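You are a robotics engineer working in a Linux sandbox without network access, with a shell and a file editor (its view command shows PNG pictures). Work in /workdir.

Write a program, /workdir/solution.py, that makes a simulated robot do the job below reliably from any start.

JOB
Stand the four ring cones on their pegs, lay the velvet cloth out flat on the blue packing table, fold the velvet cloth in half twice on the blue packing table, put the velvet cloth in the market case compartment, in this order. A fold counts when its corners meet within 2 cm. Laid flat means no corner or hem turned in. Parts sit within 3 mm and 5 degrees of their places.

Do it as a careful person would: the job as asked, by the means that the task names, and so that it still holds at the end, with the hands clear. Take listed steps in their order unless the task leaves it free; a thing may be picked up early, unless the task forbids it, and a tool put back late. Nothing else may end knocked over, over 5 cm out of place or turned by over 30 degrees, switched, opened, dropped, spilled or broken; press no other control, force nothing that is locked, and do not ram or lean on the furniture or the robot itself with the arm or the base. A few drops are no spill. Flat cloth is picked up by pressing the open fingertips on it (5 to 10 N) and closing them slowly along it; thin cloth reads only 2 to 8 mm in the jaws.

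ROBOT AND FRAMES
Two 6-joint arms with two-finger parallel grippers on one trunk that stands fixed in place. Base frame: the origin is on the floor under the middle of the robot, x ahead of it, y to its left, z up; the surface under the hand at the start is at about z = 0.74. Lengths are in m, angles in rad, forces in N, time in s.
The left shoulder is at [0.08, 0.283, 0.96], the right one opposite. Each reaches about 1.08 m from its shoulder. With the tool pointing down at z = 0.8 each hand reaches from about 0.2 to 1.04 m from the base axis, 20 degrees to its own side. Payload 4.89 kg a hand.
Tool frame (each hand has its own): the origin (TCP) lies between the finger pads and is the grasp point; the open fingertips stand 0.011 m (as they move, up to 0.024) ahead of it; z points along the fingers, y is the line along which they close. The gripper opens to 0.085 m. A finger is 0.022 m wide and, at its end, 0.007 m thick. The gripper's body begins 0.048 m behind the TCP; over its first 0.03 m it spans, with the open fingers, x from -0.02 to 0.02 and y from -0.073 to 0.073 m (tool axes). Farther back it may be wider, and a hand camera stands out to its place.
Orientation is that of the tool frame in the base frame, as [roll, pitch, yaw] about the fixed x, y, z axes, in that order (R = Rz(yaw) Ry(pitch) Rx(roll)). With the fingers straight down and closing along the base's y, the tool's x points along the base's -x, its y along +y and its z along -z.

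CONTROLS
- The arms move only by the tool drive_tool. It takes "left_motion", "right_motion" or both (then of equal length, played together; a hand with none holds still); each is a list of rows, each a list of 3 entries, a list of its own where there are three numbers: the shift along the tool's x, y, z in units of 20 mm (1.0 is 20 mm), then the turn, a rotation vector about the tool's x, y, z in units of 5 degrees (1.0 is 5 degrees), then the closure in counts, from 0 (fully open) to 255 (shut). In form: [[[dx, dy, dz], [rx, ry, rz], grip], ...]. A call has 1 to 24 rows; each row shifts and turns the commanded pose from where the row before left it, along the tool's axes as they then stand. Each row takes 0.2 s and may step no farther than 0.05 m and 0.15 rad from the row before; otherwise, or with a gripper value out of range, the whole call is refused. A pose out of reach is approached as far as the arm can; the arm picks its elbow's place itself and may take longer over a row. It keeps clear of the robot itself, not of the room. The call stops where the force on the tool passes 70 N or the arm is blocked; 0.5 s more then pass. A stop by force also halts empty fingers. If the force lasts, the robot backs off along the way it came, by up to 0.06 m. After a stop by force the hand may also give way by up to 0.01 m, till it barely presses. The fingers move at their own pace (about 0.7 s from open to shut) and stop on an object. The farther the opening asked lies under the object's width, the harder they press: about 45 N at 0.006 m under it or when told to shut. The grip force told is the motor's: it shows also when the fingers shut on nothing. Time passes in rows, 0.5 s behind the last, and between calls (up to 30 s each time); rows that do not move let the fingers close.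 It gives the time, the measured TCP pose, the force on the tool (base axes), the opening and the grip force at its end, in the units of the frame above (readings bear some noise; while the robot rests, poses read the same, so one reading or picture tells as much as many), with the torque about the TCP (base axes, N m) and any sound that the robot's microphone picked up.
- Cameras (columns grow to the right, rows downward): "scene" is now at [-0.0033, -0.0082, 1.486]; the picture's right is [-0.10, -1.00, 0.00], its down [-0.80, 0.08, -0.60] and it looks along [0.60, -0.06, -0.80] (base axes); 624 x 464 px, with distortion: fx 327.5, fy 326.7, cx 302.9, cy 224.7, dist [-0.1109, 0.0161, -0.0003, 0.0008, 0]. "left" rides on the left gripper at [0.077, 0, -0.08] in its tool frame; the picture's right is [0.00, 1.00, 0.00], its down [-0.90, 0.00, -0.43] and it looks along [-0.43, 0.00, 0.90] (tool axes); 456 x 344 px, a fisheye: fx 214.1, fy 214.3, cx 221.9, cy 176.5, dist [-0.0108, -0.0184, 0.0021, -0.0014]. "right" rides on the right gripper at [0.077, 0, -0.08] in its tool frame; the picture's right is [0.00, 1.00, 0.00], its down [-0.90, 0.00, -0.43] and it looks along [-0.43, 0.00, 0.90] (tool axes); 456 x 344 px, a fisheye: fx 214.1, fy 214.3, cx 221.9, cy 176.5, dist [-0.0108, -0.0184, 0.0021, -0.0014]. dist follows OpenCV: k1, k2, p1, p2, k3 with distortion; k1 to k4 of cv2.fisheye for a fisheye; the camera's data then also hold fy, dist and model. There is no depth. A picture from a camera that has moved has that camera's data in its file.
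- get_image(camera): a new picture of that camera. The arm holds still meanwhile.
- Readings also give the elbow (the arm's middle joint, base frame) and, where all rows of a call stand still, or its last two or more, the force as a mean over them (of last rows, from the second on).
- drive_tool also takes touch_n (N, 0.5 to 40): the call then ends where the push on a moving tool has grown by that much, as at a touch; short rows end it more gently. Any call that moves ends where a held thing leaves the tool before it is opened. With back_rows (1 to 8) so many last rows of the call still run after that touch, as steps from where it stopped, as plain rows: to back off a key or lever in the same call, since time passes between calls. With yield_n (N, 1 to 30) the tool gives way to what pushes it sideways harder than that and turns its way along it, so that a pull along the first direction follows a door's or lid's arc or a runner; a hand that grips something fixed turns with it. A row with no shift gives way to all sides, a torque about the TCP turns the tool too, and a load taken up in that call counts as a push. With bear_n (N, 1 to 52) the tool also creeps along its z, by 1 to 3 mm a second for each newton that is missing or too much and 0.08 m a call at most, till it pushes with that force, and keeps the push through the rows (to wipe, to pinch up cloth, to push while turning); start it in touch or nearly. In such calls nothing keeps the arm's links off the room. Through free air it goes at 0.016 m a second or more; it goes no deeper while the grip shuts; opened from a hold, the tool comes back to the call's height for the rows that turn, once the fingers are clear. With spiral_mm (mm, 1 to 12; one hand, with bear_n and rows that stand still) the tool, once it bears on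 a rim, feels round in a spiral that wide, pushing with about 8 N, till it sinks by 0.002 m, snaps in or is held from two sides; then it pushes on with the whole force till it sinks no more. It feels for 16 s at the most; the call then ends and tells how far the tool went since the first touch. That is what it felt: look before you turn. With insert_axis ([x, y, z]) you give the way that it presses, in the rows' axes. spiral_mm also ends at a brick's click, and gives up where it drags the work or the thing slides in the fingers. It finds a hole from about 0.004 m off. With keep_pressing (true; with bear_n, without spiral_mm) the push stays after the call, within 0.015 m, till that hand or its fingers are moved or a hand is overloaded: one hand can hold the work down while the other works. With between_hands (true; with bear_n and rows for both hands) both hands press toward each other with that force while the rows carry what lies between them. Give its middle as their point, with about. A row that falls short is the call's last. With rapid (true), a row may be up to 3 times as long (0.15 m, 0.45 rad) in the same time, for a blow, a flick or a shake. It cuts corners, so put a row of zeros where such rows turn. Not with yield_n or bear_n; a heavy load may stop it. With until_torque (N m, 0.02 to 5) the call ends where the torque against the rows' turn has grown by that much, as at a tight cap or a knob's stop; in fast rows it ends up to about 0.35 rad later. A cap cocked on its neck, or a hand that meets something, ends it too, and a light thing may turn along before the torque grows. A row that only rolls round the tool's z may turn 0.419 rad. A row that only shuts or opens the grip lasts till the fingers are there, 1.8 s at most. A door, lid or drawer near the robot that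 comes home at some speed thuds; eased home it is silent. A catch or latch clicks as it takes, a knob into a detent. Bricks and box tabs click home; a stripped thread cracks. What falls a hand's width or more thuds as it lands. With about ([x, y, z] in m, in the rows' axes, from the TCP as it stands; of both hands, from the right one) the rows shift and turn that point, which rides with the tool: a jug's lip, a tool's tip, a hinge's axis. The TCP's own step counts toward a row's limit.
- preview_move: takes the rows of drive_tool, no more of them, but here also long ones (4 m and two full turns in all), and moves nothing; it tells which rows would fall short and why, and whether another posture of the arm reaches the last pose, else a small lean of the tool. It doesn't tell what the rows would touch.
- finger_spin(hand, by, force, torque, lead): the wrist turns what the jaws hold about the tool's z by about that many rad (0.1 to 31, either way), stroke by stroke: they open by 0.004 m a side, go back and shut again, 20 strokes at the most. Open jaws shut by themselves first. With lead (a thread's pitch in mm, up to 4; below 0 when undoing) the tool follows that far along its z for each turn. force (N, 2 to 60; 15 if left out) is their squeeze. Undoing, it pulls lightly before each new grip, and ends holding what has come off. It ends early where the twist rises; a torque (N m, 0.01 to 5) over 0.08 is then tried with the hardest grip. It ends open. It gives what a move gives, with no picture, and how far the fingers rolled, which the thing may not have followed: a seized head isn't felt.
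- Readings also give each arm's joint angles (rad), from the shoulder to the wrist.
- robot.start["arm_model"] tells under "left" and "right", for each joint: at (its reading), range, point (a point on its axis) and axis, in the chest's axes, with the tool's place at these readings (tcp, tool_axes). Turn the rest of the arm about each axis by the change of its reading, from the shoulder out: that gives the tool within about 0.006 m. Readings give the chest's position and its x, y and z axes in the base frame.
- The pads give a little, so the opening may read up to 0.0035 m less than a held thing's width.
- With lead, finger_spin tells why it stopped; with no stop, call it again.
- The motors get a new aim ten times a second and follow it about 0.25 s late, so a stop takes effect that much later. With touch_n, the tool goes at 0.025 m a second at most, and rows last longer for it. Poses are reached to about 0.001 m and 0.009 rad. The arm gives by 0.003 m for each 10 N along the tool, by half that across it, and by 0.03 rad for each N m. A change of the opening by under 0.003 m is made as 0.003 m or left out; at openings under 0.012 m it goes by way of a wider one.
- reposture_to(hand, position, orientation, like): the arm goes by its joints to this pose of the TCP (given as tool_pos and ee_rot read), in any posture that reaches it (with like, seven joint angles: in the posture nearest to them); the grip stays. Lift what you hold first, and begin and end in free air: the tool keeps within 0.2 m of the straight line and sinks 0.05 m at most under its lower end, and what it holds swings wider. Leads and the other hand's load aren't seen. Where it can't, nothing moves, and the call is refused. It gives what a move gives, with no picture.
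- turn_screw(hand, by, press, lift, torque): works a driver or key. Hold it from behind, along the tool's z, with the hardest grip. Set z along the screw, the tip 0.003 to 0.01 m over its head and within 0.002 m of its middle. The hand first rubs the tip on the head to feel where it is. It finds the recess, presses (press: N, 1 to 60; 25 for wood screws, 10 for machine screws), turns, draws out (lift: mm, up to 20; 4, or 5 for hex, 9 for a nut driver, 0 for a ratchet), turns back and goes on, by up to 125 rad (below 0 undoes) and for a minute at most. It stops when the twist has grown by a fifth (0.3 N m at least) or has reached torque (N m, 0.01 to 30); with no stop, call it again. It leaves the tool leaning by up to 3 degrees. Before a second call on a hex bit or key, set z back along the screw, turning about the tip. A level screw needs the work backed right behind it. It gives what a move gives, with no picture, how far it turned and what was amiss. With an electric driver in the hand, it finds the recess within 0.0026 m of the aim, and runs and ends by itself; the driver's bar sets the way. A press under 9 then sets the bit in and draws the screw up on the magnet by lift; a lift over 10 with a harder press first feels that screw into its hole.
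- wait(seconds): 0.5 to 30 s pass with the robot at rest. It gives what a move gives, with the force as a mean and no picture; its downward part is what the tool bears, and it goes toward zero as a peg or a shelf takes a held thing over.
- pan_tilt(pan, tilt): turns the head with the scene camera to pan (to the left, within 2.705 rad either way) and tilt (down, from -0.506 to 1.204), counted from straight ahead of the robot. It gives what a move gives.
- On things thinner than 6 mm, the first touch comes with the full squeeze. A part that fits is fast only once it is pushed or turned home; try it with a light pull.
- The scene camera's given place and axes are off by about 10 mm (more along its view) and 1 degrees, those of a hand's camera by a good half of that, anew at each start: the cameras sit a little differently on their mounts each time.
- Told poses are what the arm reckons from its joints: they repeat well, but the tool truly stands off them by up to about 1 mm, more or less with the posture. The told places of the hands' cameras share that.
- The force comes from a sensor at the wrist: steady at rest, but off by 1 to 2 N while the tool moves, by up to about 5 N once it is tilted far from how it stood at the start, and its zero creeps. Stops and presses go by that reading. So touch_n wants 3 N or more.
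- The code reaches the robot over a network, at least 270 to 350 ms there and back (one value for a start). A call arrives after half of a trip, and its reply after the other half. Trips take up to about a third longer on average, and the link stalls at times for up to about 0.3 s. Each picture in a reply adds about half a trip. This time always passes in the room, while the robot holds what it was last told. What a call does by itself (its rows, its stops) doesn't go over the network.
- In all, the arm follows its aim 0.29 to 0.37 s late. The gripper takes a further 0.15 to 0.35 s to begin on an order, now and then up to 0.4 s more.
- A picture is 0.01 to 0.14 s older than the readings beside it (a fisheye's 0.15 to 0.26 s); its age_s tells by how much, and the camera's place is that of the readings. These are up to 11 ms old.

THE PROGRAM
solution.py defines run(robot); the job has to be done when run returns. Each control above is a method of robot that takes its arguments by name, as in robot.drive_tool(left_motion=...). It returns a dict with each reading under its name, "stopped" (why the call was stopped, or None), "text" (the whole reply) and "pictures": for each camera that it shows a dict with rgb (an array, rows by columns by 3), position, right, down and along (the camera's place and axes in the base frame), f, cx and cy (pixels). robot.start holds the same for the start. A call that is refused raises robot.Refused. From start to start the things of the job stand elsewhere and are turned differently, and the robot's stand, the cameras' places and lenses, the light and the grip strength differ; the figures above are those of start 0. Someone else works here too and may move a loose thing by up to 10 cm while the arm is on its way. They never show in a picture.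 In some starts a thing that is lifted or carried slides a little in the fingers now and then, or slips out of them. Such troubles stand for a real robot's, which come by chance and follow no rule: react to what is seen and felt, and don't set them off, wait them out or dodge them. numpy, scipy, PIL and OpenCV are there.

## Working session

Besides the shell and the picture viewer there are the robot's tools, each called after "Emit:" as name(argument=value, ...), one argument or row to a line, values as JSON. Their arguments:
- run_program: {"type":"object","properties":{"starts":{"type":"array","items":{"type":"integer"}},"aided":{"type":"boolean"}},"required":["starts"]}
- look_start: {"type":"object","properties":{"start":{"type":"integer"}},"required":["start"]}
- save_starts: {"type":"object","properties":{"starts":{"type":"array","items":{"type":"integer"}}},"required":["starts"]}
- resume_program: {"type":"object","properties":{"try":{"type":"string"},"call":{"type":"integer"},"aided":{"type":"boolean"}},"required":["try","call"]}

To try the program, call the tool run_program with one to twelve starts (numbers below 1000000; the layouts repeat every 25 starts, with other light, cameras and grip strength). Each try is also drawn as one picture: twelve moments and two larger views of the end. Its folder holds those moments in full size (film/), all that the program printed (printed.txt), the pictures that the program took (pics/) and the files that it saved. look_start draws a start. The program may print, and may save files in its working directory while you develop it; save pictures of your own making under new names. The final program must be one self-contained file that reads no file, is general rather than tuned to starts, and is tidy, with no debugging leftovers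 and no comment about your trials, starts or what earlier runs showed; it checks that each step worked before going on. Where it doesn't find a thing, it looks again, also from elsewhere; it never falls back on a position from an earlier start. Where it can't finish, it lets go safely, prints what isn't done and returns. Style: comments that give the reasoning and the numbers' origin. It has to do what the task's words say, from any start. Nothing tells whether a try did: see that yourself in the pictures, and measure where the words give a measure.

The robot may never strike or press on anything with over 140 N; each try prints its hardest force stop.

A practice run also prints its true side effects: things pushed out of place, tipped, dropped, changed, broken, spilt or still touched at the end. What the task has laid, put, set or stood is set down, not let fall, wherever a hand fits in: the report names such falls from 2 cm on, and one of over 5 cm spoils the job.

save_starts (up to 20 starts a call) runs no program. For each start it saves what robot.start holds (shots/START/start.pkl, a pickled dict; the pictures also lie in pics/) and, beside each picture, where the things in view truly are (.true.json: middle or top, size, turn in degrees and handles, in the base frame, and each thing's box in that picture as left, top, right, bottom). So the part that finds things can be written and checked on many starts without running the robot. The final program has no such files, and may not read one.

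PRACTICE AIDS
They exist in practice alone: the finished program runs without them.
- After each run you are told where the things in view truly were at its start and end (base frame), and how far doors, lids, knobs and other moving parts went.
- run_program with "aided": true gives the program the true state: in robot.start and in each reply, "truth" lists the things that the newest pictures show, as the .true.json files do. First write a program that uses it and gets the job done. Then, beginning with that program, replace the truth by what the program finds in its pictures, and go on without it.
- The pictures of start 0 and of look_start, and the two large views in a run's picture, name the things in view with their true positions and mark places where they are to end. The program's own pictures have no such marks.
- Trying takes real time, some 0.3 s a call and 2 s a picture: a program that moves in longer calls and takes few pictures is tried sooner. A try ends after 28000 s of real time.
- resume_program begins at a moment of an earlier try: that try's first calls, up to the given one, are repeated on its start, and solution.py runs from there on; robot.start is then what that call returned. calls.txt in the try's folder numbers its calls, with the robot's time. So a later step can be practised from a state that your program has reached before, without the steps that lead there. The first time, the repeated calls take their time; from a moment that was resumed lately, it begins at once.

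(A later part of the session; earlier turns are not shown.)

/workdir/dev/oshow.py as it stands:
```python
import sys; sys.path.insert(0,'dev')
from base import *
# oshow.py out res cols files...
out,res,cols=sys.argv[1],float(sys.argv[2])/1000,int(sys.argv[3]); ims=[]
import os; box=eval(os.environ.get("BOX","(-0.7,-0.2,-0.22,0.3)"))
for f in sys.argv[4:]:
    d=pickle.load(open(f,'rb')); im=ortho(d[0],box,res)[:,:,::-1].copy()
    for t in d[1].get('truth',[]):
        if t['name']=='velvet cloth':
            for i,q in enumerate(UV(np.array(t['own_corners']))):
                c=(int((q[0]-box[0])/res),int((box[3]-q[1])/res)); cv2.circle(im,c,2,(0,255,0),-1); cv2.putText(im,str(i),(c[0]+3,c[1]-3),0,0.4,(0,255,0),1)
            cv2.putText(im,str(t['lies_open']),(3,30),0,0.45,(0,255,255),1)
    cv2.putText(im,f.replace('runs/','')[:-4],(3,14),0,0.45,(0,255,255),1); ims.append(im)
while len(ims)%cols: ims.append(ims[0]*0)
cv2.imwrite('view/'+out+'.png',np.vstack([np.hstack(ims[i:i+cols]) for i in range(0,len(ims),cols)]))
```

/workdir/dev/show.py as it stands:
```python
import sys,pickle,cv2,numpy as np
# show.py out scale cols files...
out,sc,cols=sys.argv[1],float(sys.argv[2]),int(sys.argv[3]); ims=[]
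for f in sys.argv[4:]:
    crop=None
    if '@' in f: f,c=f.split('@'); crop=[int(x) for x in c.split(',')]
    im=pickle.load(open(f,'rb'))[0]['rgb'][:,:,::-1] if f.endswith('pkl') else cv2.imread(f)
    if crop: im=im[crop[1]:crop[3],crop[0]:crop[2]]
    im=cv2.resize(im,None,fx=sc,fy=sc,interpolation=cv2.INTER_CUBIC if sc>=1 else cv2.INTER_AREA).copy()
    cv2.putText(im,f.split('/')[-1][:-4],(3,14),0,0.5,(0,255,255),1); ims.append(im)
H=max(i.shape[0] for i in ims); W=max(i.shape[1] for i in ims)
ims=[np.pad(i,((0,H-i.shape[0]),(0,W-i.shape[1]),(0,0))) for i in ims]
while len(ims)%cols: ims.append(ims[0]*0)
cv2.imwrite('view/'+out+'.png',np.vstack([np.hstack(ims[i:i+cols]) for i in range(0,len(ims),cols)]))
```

Emit:
run_program(
  starts=[1,5,10,12,18,21],
  aided=true,
)

```text
start 1: the program ran to its end; ended at 65 s after 29 calls; force stops 0; side effects: none; picture: runs/011_start1/film.png
truly, at the start (base frame, m): market case middle [0.65, 0.161, 0.756], turned -139.0 degrees; ring cone middle [0.883, 0.089, 0.786], turned 148.0 degrees; ring cone middle [0.848, 0.034, 0.786], turned 148.0 degrees; ring cone middle [0.814, -0.02, 0.786], turned 148.0 degrees; ring cone middle [0.78, -0.074, 0.786], turned 148.0 degrees; velvet cloth middle [0.949, 0.301, 0.755], its own corners [[0.97, 0.364, 0.741], [0.883, 0.323, 0.741], [0.879, 0.163, 0.741], [1.029, 0.34, 0.741]], 35% lying open; blue packing table top [0.902, 0.23, 0.74], turned 135.0 degrees; market case compartment top [0.621, 0.135, 0.746], turned -139.0 degrees; grey cone board middle [0.831, 0.007, 0.743], turned -122.0 degrees
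truly, at the end (base frame, m): market case middle [0.705, 0.215, 0.756], turned -139.0 degrees; ring cone middle [0.883, 0.089, 0.786], turned 148.0 degrees; ring cone middle [0.848, 0.034, 0.786], turned 148.0 degrees; ring cone middle [0.814, -0.02, 0.786], turned 148.0 degrees; ring cone middle [0.78, -0.074, 0.786], turned 148.0 degrees; velvet cloth middle [0.64, -0.093, 0.76], its own corners [[0.639, -0.132, 0.741], [0.555, -0.054, 0.747], [0.709, -0.086, 0.754], [0.675, -0.171, 0.741]], 21% lying open; blue packing table top [0.902, 0.23, 0.74], turned 135.0 degrees; market case compartment top [0.676, 0.19, 0.746], turned -139.0 degrees; grey cone board middle [0.831, 0.007, 0.743], turned -122.0 degrees
  call 12 t 36.5 left hand out of reach, approached as far as the arm can: row 3 (row 3: joint 3 at its end (1 is at the shoulder); short by 0.031 m and 0.0 rad)
  call 13 t 37.9 left hand out of reach, approached as far as the arm can: row 2 (row 2: joint 3 at its end (1 is at the shoulder); short by 0.013 m and 0.0 rad)
  call 14 t 40.5 right hand out of reach, approached as far as the arm can: row 7 (row 7: the arm would meet the other arm; short by 0.034 m and 0.017 rad)
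tail [-0.  0.] [(array([0.0013, 1.    ]), np.float64(0.31959927033356206)), (array([-0.9841,  0.1775]), np.float64(0.04026559245157872))]
  call 16 t 43.0 right hand out of reach, approached as far as the arm can: row 1 (row 1: the arm would meet the other arm; short by 0.039 m and 0.14 rad)
  call 17 t 44.9 right hand out of reach, approached as far as the arm can: row 1 (row 1: the arm would meet the other arm; short by 0.034 m and 0.122 rad)
 n 20 t 50.9 right [0.532, -0.1518, 0.9522] [3.141, -0.091, -2.36] F [-0.6, 1.3, 0.0] open 0.0 31.6 stop None
  call 21 t 52.4 right hand out of reach, approached as far as the arm can: row 2 (row 2: the arm would meet the other arm; short by 0.025 m and 0.0 rad)
  call 22 t 53.4 left hand out of reach, approached as far as the arm can: row 1 (row 1: the arm would meet the other arm; short by 0.014 m and 0.0 rad) | right hand out of reach, approached as far as the arm can: row 1 (row 1: the arm would meet the other arm; short by 0.009 
  call 23 t 55.0 left hand out of reach, approached as far as the arm can: row 3 (row 3: joint 3 at its end (1 is at the shoulder); short by 0.005 m and 0.0 rad) | stops so far: 1
taut 0.238 [0.7, -0.3, -0.3] [0.2, 0.7, 0.6] 0.0026 0.0 None
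[[0.638, -0.138, 0.803], [0.565, -0.051, 0.936], [0.622, -0.118, 1.146], [0.66, -0.153, 0.903]]
  call 25 t 56.6 left hand out of reach, approached as far as the arm can: row 1 (row 1: the arm would meet the other arm; short by 0.026 m and 0.0 rad) | right hand out of reach, approached as far as the arm can: row 1 (row 1: the arm would meet the other arm; short by 0.025 
  call 26 t 58.9 left hand out of reach, approached as far as the arm can: row 2 (row 2: joint 3 at its end (1 is at the shoulder); short by 0.03 m and 0.0 rad) | stops so far: 2
  call 27 t 61.3 stops so far: 2
  call 28 t 64.5 stops so far: 2
c uv [[-0.442, -0.07], [-0.446, 0.045], [-0.36, -0.087], [-0.444, -0.123]] open 0.21 top 0.797 t 64.5
real 153.33904314041138

start 5: the program ran to its end; ended at 63 s after 30 calls; force stops 0; side effects: none; picture: runs/011_start5/film.png
truly, at the start (base frame, m): market case middle [0.671, 0.18, 0.756], turned -135.0 degrees; ring cone middle [0.9, 0.088, 0.786], turned 141.0 degrees; ring cone middle [0.859, 0.038, 0.786], turned 141.0 degrees; ring cone middle [0.819, -0.012, 0.786], turned 141.0 degrees; ring cone middle [0.778, -0.061, 0.786], turned 141.0 degrees; velvet cloth middle [0.949, 0.301, 0.755], its own corners [[0.97, 0.364, 0.741], [0.883, 0.323, 0.741], [0.879, 0.163, 0.741], [1.029, 0.34, 0.741]], 35% lying open; blue packing table top [0.902, 0.23, 0.74], turned 135.0 degrees; market case compartment top [0.643, 0.152, 0.746], turned -135.0 degrees; grey cone board middle [0.839, 0.013, 0.743], turned -129.0 degrees
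truly, at the end (base frame, m): market case middle [0.706, 0.214, 0.756], turned -135.0 degrees; ring cone middle [0.9, 0.088, 0.786], turned 141.0 degrees; ring cone middle [0.859, 0.038, 0.786], turned 141.0 degrees; ring cone middle [0.819, -0.012, 0.786], turned 141.0 degrees; ring cone middle [0.778, -0.061, 0.786], turned 141.0 degrees; velvet cloth middle [0.645, -0.149, 0.757], its own corners [[0.628, -0.099, 0.744], [0.653, -0.214, 0.741], [0.705, -0.183, 0.783], [0.655, -0.078, 0.746]], 24% lying open; blue packing table top [0.902, 0.23, 0.74], turned 135.0 degrees; market case compartment top [0.678, 0.187, 0.746], turned -135.0 degrees; grey cone board middle [0.839, 0.013, 0.743], turned -129.0 degrees
he arm can: row 2 (row 2: joint 3 at its end (1 is at the shoulder); short by 0.01 m and 0.0 rad)
  call 14 t 38.8 right hand out of reach, approached as far as the arm can: row 6 (row 6: the arm would meet the other arm; short by 0.023 m and 0.0 rad)
tail [-0.  0.] [(array([-0.031 ,  0.9995]), np.float64(0.0820257293098242)), (array([-0.9989,  0.0469]), np.float64(0.0943517808510559))]
  call 16 t 41.1 right hand out of reach, approached as far as the arm can: row 1 (row 1: the arm would meet the other arm; short by 0.049 m and 0.017 rad)
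  call 17 t 42.8 right hand out of reach, approached as far as the arm can: row 1 (row 1: the arm would meet the other arm; short by 0.038 m and 0.0 rad)
 n 20 t 48.3 right [0.4994, -0.1625, 0.9666] [3.138, -0.077, -2.355] F [0.3, 0.7, 1.1] open 0.0 36.1 stop None
  call 21 t 49.4 right hand out of reach, approached as far as the arm can: row 1 (row 1: the arm would meet the other arm; short by 0.01 m and 0.0 rad)
  call 22 t 50.6 left hand out of reach, approached as far as the arm can: row 1 (row 1: the arm would meet the other arm; short by 0.014 m and 0.0 rad) | right hand out of reach, approached as far as the arm can: row 1 (row 1: the arm would meet the other arm; short by 0.01 m
  call 23 t 53.0 left hand out of reach, approached as far as the arm can: row 3 (row 3: joint 3 at its end (1 is at the shoulder); short by 0.005 m and 0.0 rad) | stops so far: 1
taut 0.241 [-0.4, -0.3, 0.2] [0.3, 0.3, 0.8] 0.0019 0.0 None
[[0.63, -0.094, 0.785], [0.662, -0.217, 0.912], [0.643, -0.135, 1.121], [0.641, -0.083, 0.892]]
  call 25 t 54.7 left hand out of reach, approached as far as the arm can: row 1 (row 1: the arm would meet the other arm; short by 0.035 m and 0.0 rad) | right hand out of reach, approached as far as the arm can: row 1 (row 1: the arm would meet the other arm; short by 0.023 
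  call 26 t 55.8 left hand out of reach, approached as far as the arm can: row 1 (row 1: the arm would meet the other arm; short by 0.023 m and 0.0 rad) | stops so far: 1
  call 27 t 57.8 left hand out of reach, approached as far as the arm can: row 2 (row 2: the arm would meet the other arm; short by 0.026 m and 0.0 rad) | right hand out of reach, approached as far as the arm can: row 2 (row 2: the arm would meet the other arm; short by 0.028 
  call 28 t 60.1 stops so far: 1
  call 29 t 61.9 stops so far: 1
c uv [[-0.426, -0.039], [-0.49, -0.138], [-0.431, -0.153], [-0.392, -0.043]] open 0.24 top 0.799 t 61.9
real 146.22450947761536

start 10: the program ran to its end; ended at 62 s after 30 calls; force stops 0; side effects: none; picture: runs/011_start10/film.png
truly, at the start (base frame, m): market case middle [0.62, 0.135, 0.756], turned -137.0 degrees; ring cone middle [0.881, 0.029, 0.786], turned 121.0 degrees; ring cone middle [0.826, -0.004, 0.786], turned 121.0 degrees; ring cone middle [0.771, -0.036, 0.786], turned 121.0 degrees; ring cone middle [0.716, -0.069, 0.786], turned 121.0 degrees; velvet cloth middle [0.949, 0.301, 0.755], its own corners [[0.97, 0.364, 0.741], [0.883, 0.323, 0.741], [0.879, 0.163, 0.741], [1.029, 0.34, 0.741]], 35% lying open; blue packing table top [0.902, 0.23, 0.74], turned 135.0 degrees; market case compartment top [0.592, 0.109, 0.746], turned -137.0 degrees; grey cone board middle [0.799, -0.02, 0.743], turned -149.0 degrees
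truly, at the end (base frame, m): market case middle [0.702, 0.218, 0.756], turned -137.0 degrees; ring cone middle [0.881, 0.029, 0.786], turned 121.0 degrees; ring cone middle [0.826, -0.004, 0.786], turned 121.0 degrees; ring cone middle [0.771, -0.036, 0.786], turned 121.0 degrees; ring cone middle [0.716, -0.069, 0.786], turned 121.0 degrees; velvet cloth middle [0.581, -0.031, 0.76], its own corners [[0.621, -0.001, 0.743], [0.514, -0.086, 0.743], [0.59, -0.1, 0.779], [0.626, -0.031, 0.741]], 22% lying open; blue packing table top [0.902, 0.23, 0.74], turned 135.0 degrees; market case compartment top [0.674, 0.191, 0.746], turned -137.0 degrees; grey cone board middle [0.799, -0.02, 0.743], turned -149.0 degrees
  call 12 t 29.6 left hand out of reach, approached as far as the arm can: row 3 (row 3: joint 3 at its end (1 is at the shoulder); short by 0.034 m and 0.052 rad)
  call 13 t 31.2 left hand out of reach, approached as far as the arm can: row 3 (row 3: joint 3 at its end (1 is at the shoulder); short by 0.025 m and 0.0 rad)
  call 14 t 33.3 right hand out of reach, approached as far as the arm can: row 6 (row 6: the arm would meet the other arm; short by 0.028 m and 0.0 rad)
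tail [-0.  0.] [(array([-0.0321,  0.9995]), np.float64(0.17489762360939984)), (array([-0.9974, -0.0723]), np.float64(0.07283478260303373))]
  call 16 t 35.5 right hand out of reach, approached as far as the arm can: row 1 (row 1: the arm would meet the other arm; short by 0.04 m and 0.14 rad)
  call 17 t 37.2 right hand out of reach, approached as far as the arm can: row 1 (row 1: the arm would meet the other arm; short by 0.038 m and 0.122 rad)
 n 20 t 42.7 right [0.4959, -0.1655, 0.9643] [-3.14, -0.079, -2.358] F [0.1, -0.1, 0.4] open 0.0 26.0 stop None
  call 21 t 44.0 right hand out of reach, approached as far as the arm can: row 2 (row 2: the arm would meet the other arm; short by 0.019 m and 0.0 rad)
  call 22 t 45.1 right hand out of reach, approached as far as the arm can: row 1 (row 1: the arm would meet the other arm; short by 0.015 m and 0.0 rad)
  call 23 t 48.8 left hand out of reach, approached as far as the arm can: row 14 (row 14: joint 3 at its end (1 is at the shoulder); short by 0.004 m and 0.0 rad)
taut 0.294 [0.3, 0.3, -0.2] [0.1, 0.1, 0.1] 0.002 0.0 None
[[0.681, -0.073, 0.807], [0.582, -0.157, 0.931], [0.646, -0.11, 1.143], [0.674, -0.1, 0.91]]
  call 25 t 51.9 right hand out of reach, approached as far as the arm can: row 3 (row 3: the arm would meet the other arm; short by 0.031 m and 0.0 rad)
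  call 26 t 53.8 left hand out of reach, approached as far as the arm can: row 1 (row 1: the arm would meet the other arm; short by 0.006 m and 0.0 rad)
  call 27 t 55.7 the right wrist leant on something, up to 10 N | stops so far: 1 | stopped in row 3 (left hand): the arm was blocked (hand on the other arm); the commanded pose is now the measured one
  call 28 t 58.2 stops so far: 1
  call 29 t 61.4 stops so far: 1
c uv [[-0.362, 0.035], [-0.498, 0.051], [-0.454, -0.013], [-0.38, 0.011]] open 0.22 top 0.803 t 61.4
real 151.12300658226013

start 12: the program ran to its end; ended at 63 s after 30 calls; force stops 0; side effects: none; picture: runs/011_start12/film.png
truly, at the start (base frame, m): market case middle [0.628, 0.128, 0.756], turned -134.0 degrees; ring cone middle [0.841, 0.082, 0.786], turned 159.0 degrees; ring cone middle [0.818, 0.023, 0.786], turned 159.0 degrees; ring cone middle [0.796, -0.037, 0.786], turned 159.0 degrees; ring cone middle [0.773, -0.097, 0.786], turned 159.0 degrees; velvet cloth middle [0.949, 0.301, 0.755], its own corners [[0.97, 0.364, 0.741], [0.883, 0.323, 0.741], [0.879, 0.163, 0.741], [1.029, 0.34, 0.741]], 35% lying open; blue packing table top [0.902, 0.23, 0.74], turned 135.0 degrees; market case compartment top [0.602, 0.1, 0.746], turned -134.0 degrees; grey cone board middle [0.807, -0.007, 0.743], turned -111.0 degrees
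truly, at the end (base frame, m): market case middle [0.711, 0.21, 0.756], turned -134.0 degrees; ring cone middle [0.841, 0.082, 0.786], turned 159.0 degrees; ring cone middle [0.818, 0.023, 0.786], turned 159.0 degrees; ring cone middle [0.796, -0.037, 0.786], turned 159.0 degrees; ring cone middle [0.773, -0.097, 0.786], turned 159.0 degrees; velvet cloth middle [0.638, -0.11, 0.761], its own corners [[0.647, -0.049, 0.741], [0.679, -0.151, 0.741], [0.698, -0.19, 0.741], [0.677, -0.047, 0.741]], 24% lying open; blue packing table top [0.902, 0.23, 0.74], turned 135.0 degrees; market case compartment top [0.684, 0.182, 0.746], turned -134.0 degrees; grey cone board middle [0.807, -0.007, 0.743], turned -111.0 degrees
  call 12 t 31.9 left hand out of reach, approached as far as the arm can: row 8 (row 8: joint 3 at its end (1 is at the shoulder); short by 0.02 m and 0.087 rad)
  call 13 t 33.3 left hand out of reach, approached as far as the arm can: row 2 (row 2: joint 3 at its end (1 is at the shoulder); short by 0.013 m and 0.0 rad)
  call 14 t 35.7 right hand out of reach, approached as far as the arm can: row 7 (row 7: the arm would meet the other arm; short by 0.033 m and 0.017 rad)
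tail [-0.  0.] [(array([-0.0169,  0.9999]), np.float64(0.18666260438925292)), (array([-0.9049,  0.4256]), np.float64(0.22061107496948915))]
  call 16 t 38.0 right hand out of reach, approached as far as the arm can: row 1 (row 1: the arm would meet the other arm; short by 0.047 m and 0.052 rad)
  call 17 t 39.9 right hand out of reach, approached as far as the arm can: row 1 (row 1: the arm would meet the other arm; short by 0.037 m and 0.035 rad)
 n 20 t 45.6 right [0.5331, -0.1501, 0.9521] [-3.141, -0.089, -2.355] F [0.7, 0.1, 0.5] open 0.0 23.0 stop None
  call 22 t 48.3 right hand out of reach, approached as far as the arm can: row 1 (row 1: the arm would meet the other arm; short by 0.007 m and 0.0 rad)
  call 23 t 52.1 left hand out of reach, approached as far as the arm can: row 14 (row 14: joint 3 at its end (1 is at the shoulder); short by 0.005 m and 0.0 rad)
taut 0.267 [0.4, -0.1, -1.0] [1.2, 0.3, 0.5] 0.002 0.0 None
[[0.654, -0.059, 0.82], [0.695, -0.144, 0.938], [0.646, -0.102, 1.162], [0.671, -0.076, 0.923]]
  call 25 t 53.9 left hand out of reach, approached as far as the arm can: row 1 (row 1: the arm would meet the other arm; short by 0.014 m and 0.0 rad) | right hand out of reach, approached as far as the arm can: row 1 (row 1: the arm would meet the other arm; short by 0.011 
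  call 26 t 55.1 left hand out of reach, approached as far as the arm can: row 1 (row 1: the arm would meet the other arm; short by 0.023 m and 0.0 rad)
  call 27 t 57.7 left hand out of reach, approached as far as the arm can: row 3 (row 3: joint 3 at its end (1 is at the shoulder); short by 0.027 m and 0.0 rad) | right hand out of reach, approached as far as the arm can: row 3 (row 3: the arm would meet the other arm; short 
c uv [[-0.378, -0.017], [-0.427, -0.112], [-0.441, -0.153], [-0.355, -0.037]] open 0.24 top 0.812 t 62.4
real 154.0072090625763

start 18: the program ran to its end; ended at 60 s after 30 calls; force stops 0; side effects: none; picture: runs/011_start18/film.png
truly, at the start (base frame, m): market case middle [0.634, 0.156, 0.756], turned -136.0 degrees; ring cone middle [0.892, 0.071, 0.786], turned 136.0 degrees; ring cone middle [0.848, 0.024, 0.786], turned 136.0 degrees; ring cone middle [0.804, -0.022, 0.786], turned 136.0 degrees; ring cone middle [0.76, -0.068, 0.786], turned 136.0 degrees; velvet cloth middle [0.949, 0.301, 0.755], its own corners [[0.97, 0.364, 0.741], [0.883, 0.323, 0.741], [0.879, 0.163, 0.741], [1.029, 0.34, 0.741]], 35% lying open; blue packing table top [0.902, 0.23, 0.74], turned 135.0 degrees; market case compartment top [0.606, 0.129, 0.746], turned -136.0 degrees; grey cone board middle [0.826, 0.001, 0.743], turned -134.0 degrees
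truly, at the end (base frame, m): market case middle [0.7, 0.22, 0.756], turned -136.0 degrees; ring cone middle [0.892, 0.071, 0.786], turned 136.0 degrees; ring cone middle [0.848, 0.024, 0.786], turned 136.0 degrees; ring cone middle [0.804, -0.022, 0.786], turned 136.0 degrees; ring cone middle [0.76, -0.068, 0.786], turned 136.0 degrees; velvet cloth middle [0.612, -0.11, 0.761], its own corners [[0.641, -0.176, 0.741], [0.568, -0.113, 0.741], [0.563, -0.114, 0.747], [0.583, -0.126, 0.741]], 23% lying open; blue packing table top [0.902, 0.23, 0.74], turned 135.0 degrees; market case compartment top [0.672, 0.193, 0.746], turned -136.0 degrees; grey cone board middle [0.826, 0.001, 0.743], turned -134.0 degrees
can: row 3 (row 3: joint 3 at its end (1 is at the shoulder); short by 0.025 m and 0.035 rad)
  call 13 t 32.5 left hand out of reach, approached as far as the arm can: row 2 (row 2: joint 3 at its end (1 is at the shoulder); short by 0.019 m and 0.0 rad)
  call 14 t 34.7 right hand out of reach, approached as far as the arm can: row 6 (row 6: the arm would meet the other arm; short by 0.004 m and 0.0 rad)
tail [-0.  0.] [(array([-0.0119,  0.9999]), np.float64(0.18697193542411852)), (array([-0.895,  0.446]), np.float64(0.22504820342761547))]
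  call 16 t 37.0 right hand out of reach, approached as far as the arm can: row 1 (row 1: the arm would meet the other arm; short by 0.045 m and 0.052 rad)
  call 17 t 38.7 right hand out of reach, approached as far as the arm can: row 1 (row 1: the arm would meet the other arm; short by 0.037 m and 0.035 rad)
 n 20 t 44.3 right [0.5172, -0.157, 0.9557] [-3.141, -0.08, -2.356] F [0.3, -0.4, -0.1] open 0.0 33.8 stop None
  call 22 t 46.7 left hand out of reach, approached as far as the arm can: row 1 (row 1: the arm would meet the other arm; short by 0.014 m and 0.0 rad) | right hand out of reach, approached as far as the arm can: row 1 (row 1: the arm would meet the other arm; short by 0.009 
  call 23 t 48.2 left hand out of reach, approached as far as the arm can: row 3 (row 3: joint 3 at its end (1 is at the shoulder); short by 0.005 m and 0.0 rad) | stops so far: 1
taut 0.217 [-0.4, -0.1, -0.4] [0.7, -0.1, 0.0] 0.0016 0.0 None
[[0.652, -0.168, 0.787], [0.571, -0.11, 0.915], [0.615, -0.104, 1.122], [0.607, -0.129, 0.898]]
  call 25 t 49.9 left hand out of reach, approached as far as the arm can: row 1 (row 1: the arm would meet the other arm; short by 0.033 m and 0.0 rad) | right hand out of reach, approached as far as the arm can: row 1 (row 1: the arm would meet the other arm; short by 0.025 
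  call 26 t 51.1 left hand out of reach, approached as far as the arm can: row 1 (row 1: the arm would meet the other arm; short by 0.023 m and 0.0 rad) | stops so far: 1
  call 27 t 53.0 left hand out of reach, approached as far as the arm can: row 2 (row 2: the arm would meet the other arm; short by 0.026 m and 0.0 rad) | the right wrist leant on something, up to 18 N | stops so far: 1
  call 28 t 55.4 the right wrist leant on something, up to 11 N | stops so far: 1
  call 29 t 59.5 stops so far: 1
c uv [[-0.472, -0.103], [-0.479, -0.006], [-0.483, -0.004], [-0.477, -0.026]] open 0.23 top 0.799 t 59.5
real 129.445476770401

start 21: the program ran to its end; ended at 61 s after 30 calls; force stops 0; side effects: none; picture: runs/011_start21/film.png
truly, at the start (base frame, m): market case middle [0.664, 0.152, 0.756], turned -135.0 degrees; ring cone middle [0.881, 0.067, 0.786], turned 159.0 degrees; ring cone middle [0.858, 0.007, 0.786], turned 159.0 degrees; ring cone middle [0.835, -0.053, 0.786], turned 159.0 degrees; ring cone middle [0.812, -0.113, 0.786], turned 159.0 degrees; velvet cloth middle [0.949, 0.301, 0.755], its own corners [[0.97, 0.364, 0.741], [0.883, 0.323, 0.741], [0.879, 0.163, 0.741], [1.029, 0.34, 0.741]], 35% lying open; blue packing table top [0.902, 0.23, 0.74], turned 135.0 degrees; market case compartment top [0.636, 0.125, 0.746], turned -135.0 degrees; grey cone board middle [0.846, -0.023, 0.743], turned -111.0 degrees
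truly, at the end (base frame, m): market case middle [0.715, 0.205, 0.756], turned -135.0 degrees; ring cone middle [0.881, 0.067, 0.786], turned 159.0 degrees; ring cone middle [0.858, 0.007, 0.786], turned 159.0 degrees; ring cone middle [0.835, -0.053, 0.786], turned 159.0 degrees; ring cone middle [0.812, -0.113, 0.786], turned 159.0 degrees; velvet cloth middle [0.634, -0.123, 0.763], its own corners [[0.627, -0.121, 0.741], [0.686, -0.172, 0.741], [0.572, -0.132, 0.773], [0.62, -0.067, 0.741]], 20% lying open; blue packing table top [0.902, 0.23, 0.74], turned 135.0 degrees; market case compartment top [0.688, 0.177, 0.746], turned -135.0 degrees; grey cone board middle [0.846, -0.023, 0.743], turned -111.0 degrees
 arm can: row 2 (row 2: joint 3 at its end (1 is at the shoulder); short by 0.011 m and 0.0 rad)
  call 14 t 37.8 right hand out of reach, approached as far as the arm can: row 6 (row 6: the arm would meet the other arm; short by 0.028 m and 0.0 rad)
tail [-0.  0.] [(array([-0.0287,  0.9996]), np.float64(0.08697764562136785)), (array([-0.9938, -0.111 ]), np.float64(0.0929016574880206))]
  call 16 t 40.1 right hand out of reach, approached as far as the arm can: row 1 (row 1: the arm would meet the other arm; short by 0.043 m and 0.017 rad)
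  call 17 t 41.8 right hand out of reach, approached as far as the arm can: row 1 (row 1: the arm would meet the other arm; short by 0.039 m and 0.017 rad)
 n 20 t 47.4 right [0.4967, -0.1661, 0.9629] [3.14, -0.079, -2.356] F [0.1, 0.3, -0.4] open 0.0 19.9 stop None
  call 21 t 48.7 right hand out of reach, approached as far as the arm can: row 2 (row 2: the arm would meet the other arm; short by 0.025 m and 0.0 rad)
  call 22 t 49.7 left hand out of reach, approached as far as the arm can: row 1 (row 1: the arm would meet the other arm; short by 0.014 m and 0.0 rad) | right hand out of reach, approached as far as the arm can: row 1 (row 1: the arm would meet the other arm; short by 0.01 m
  call 23 t 51.2 left hand out of reach, approached as far as the arm can: row 3 (row 3: joint 3 at its end (1 is at the shoulder); short by 0.005 m and 0.0 rad) | stops so far: 1
taut 0.241 [0.0, -0.1, 0.0] [0.0, 0.0, 0.3] 0.0024 0.0 None
[[0.645, -0.107, 0.78], [0.677, -0.177, 0.911], [0.635, -0.138, 1.133], [0.62, -0.065, 0.916]]
  call 25 t 52.8 left hand out of reach, approached as far as the arm can: row 1 (row 1: the arm would meet the other arm; short by 0.037 m and 0.0 rad) | right hand out of reach, approached as far as the arm can: row 1 (row 1: the arm would meet the other arm; short by 0.025 
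  call 26 t 54.0 left hand out of reach, approached as far as the arm can: row 1 (row 1: the arm would meet the other arm; short by 0.023 m and 0.0 rad) | stops so far: 1
  call 27 t 56.1 left hand out of reach, approached as far as the arm can: row 2 (row 2: joint 3 at its end (1 is at the shoulder); short by 0.03 m and 0.0 rad) | right hand out of reach, approached as far as the arm can: row 2 (row 2: the arm would meet the other arm; short b
  call 28 t 58.5 stops so far: 1
  call 29 t 60.2 stops so far: 1
c uv [[-0.443, -0.054], [-0.437, -0.132], [-0.489, -0.023], [-0.409, -0.011]] open 0.2 top 0.828 t 60.2
real 138.6547338962555
```

```bash
cd /workdir; cat > dev/vs.py <<'E'
import cv2,numpy as np,sys
I=[cv2.imread(f'view/{n}.png') for n in sys.argv[1:]]; w=max(i.shape[1] for i in I); cv2.imwrite('view/a.png',np.vstack([np.pad(i,((0,0),(0,w-i.shape[1]),(0,0))) for i in I]))
E
python3 dev/oshow.py a 1.7 6 runs/011*/a.pkl runs/011*/c.pkl; python3 dev/show.py b 0.7 6 $(for f in runs/011*/b.pkl; do echo $f@100,0,520,330; done); python3 dev/vs.py a b
```

```text
(no output)
```

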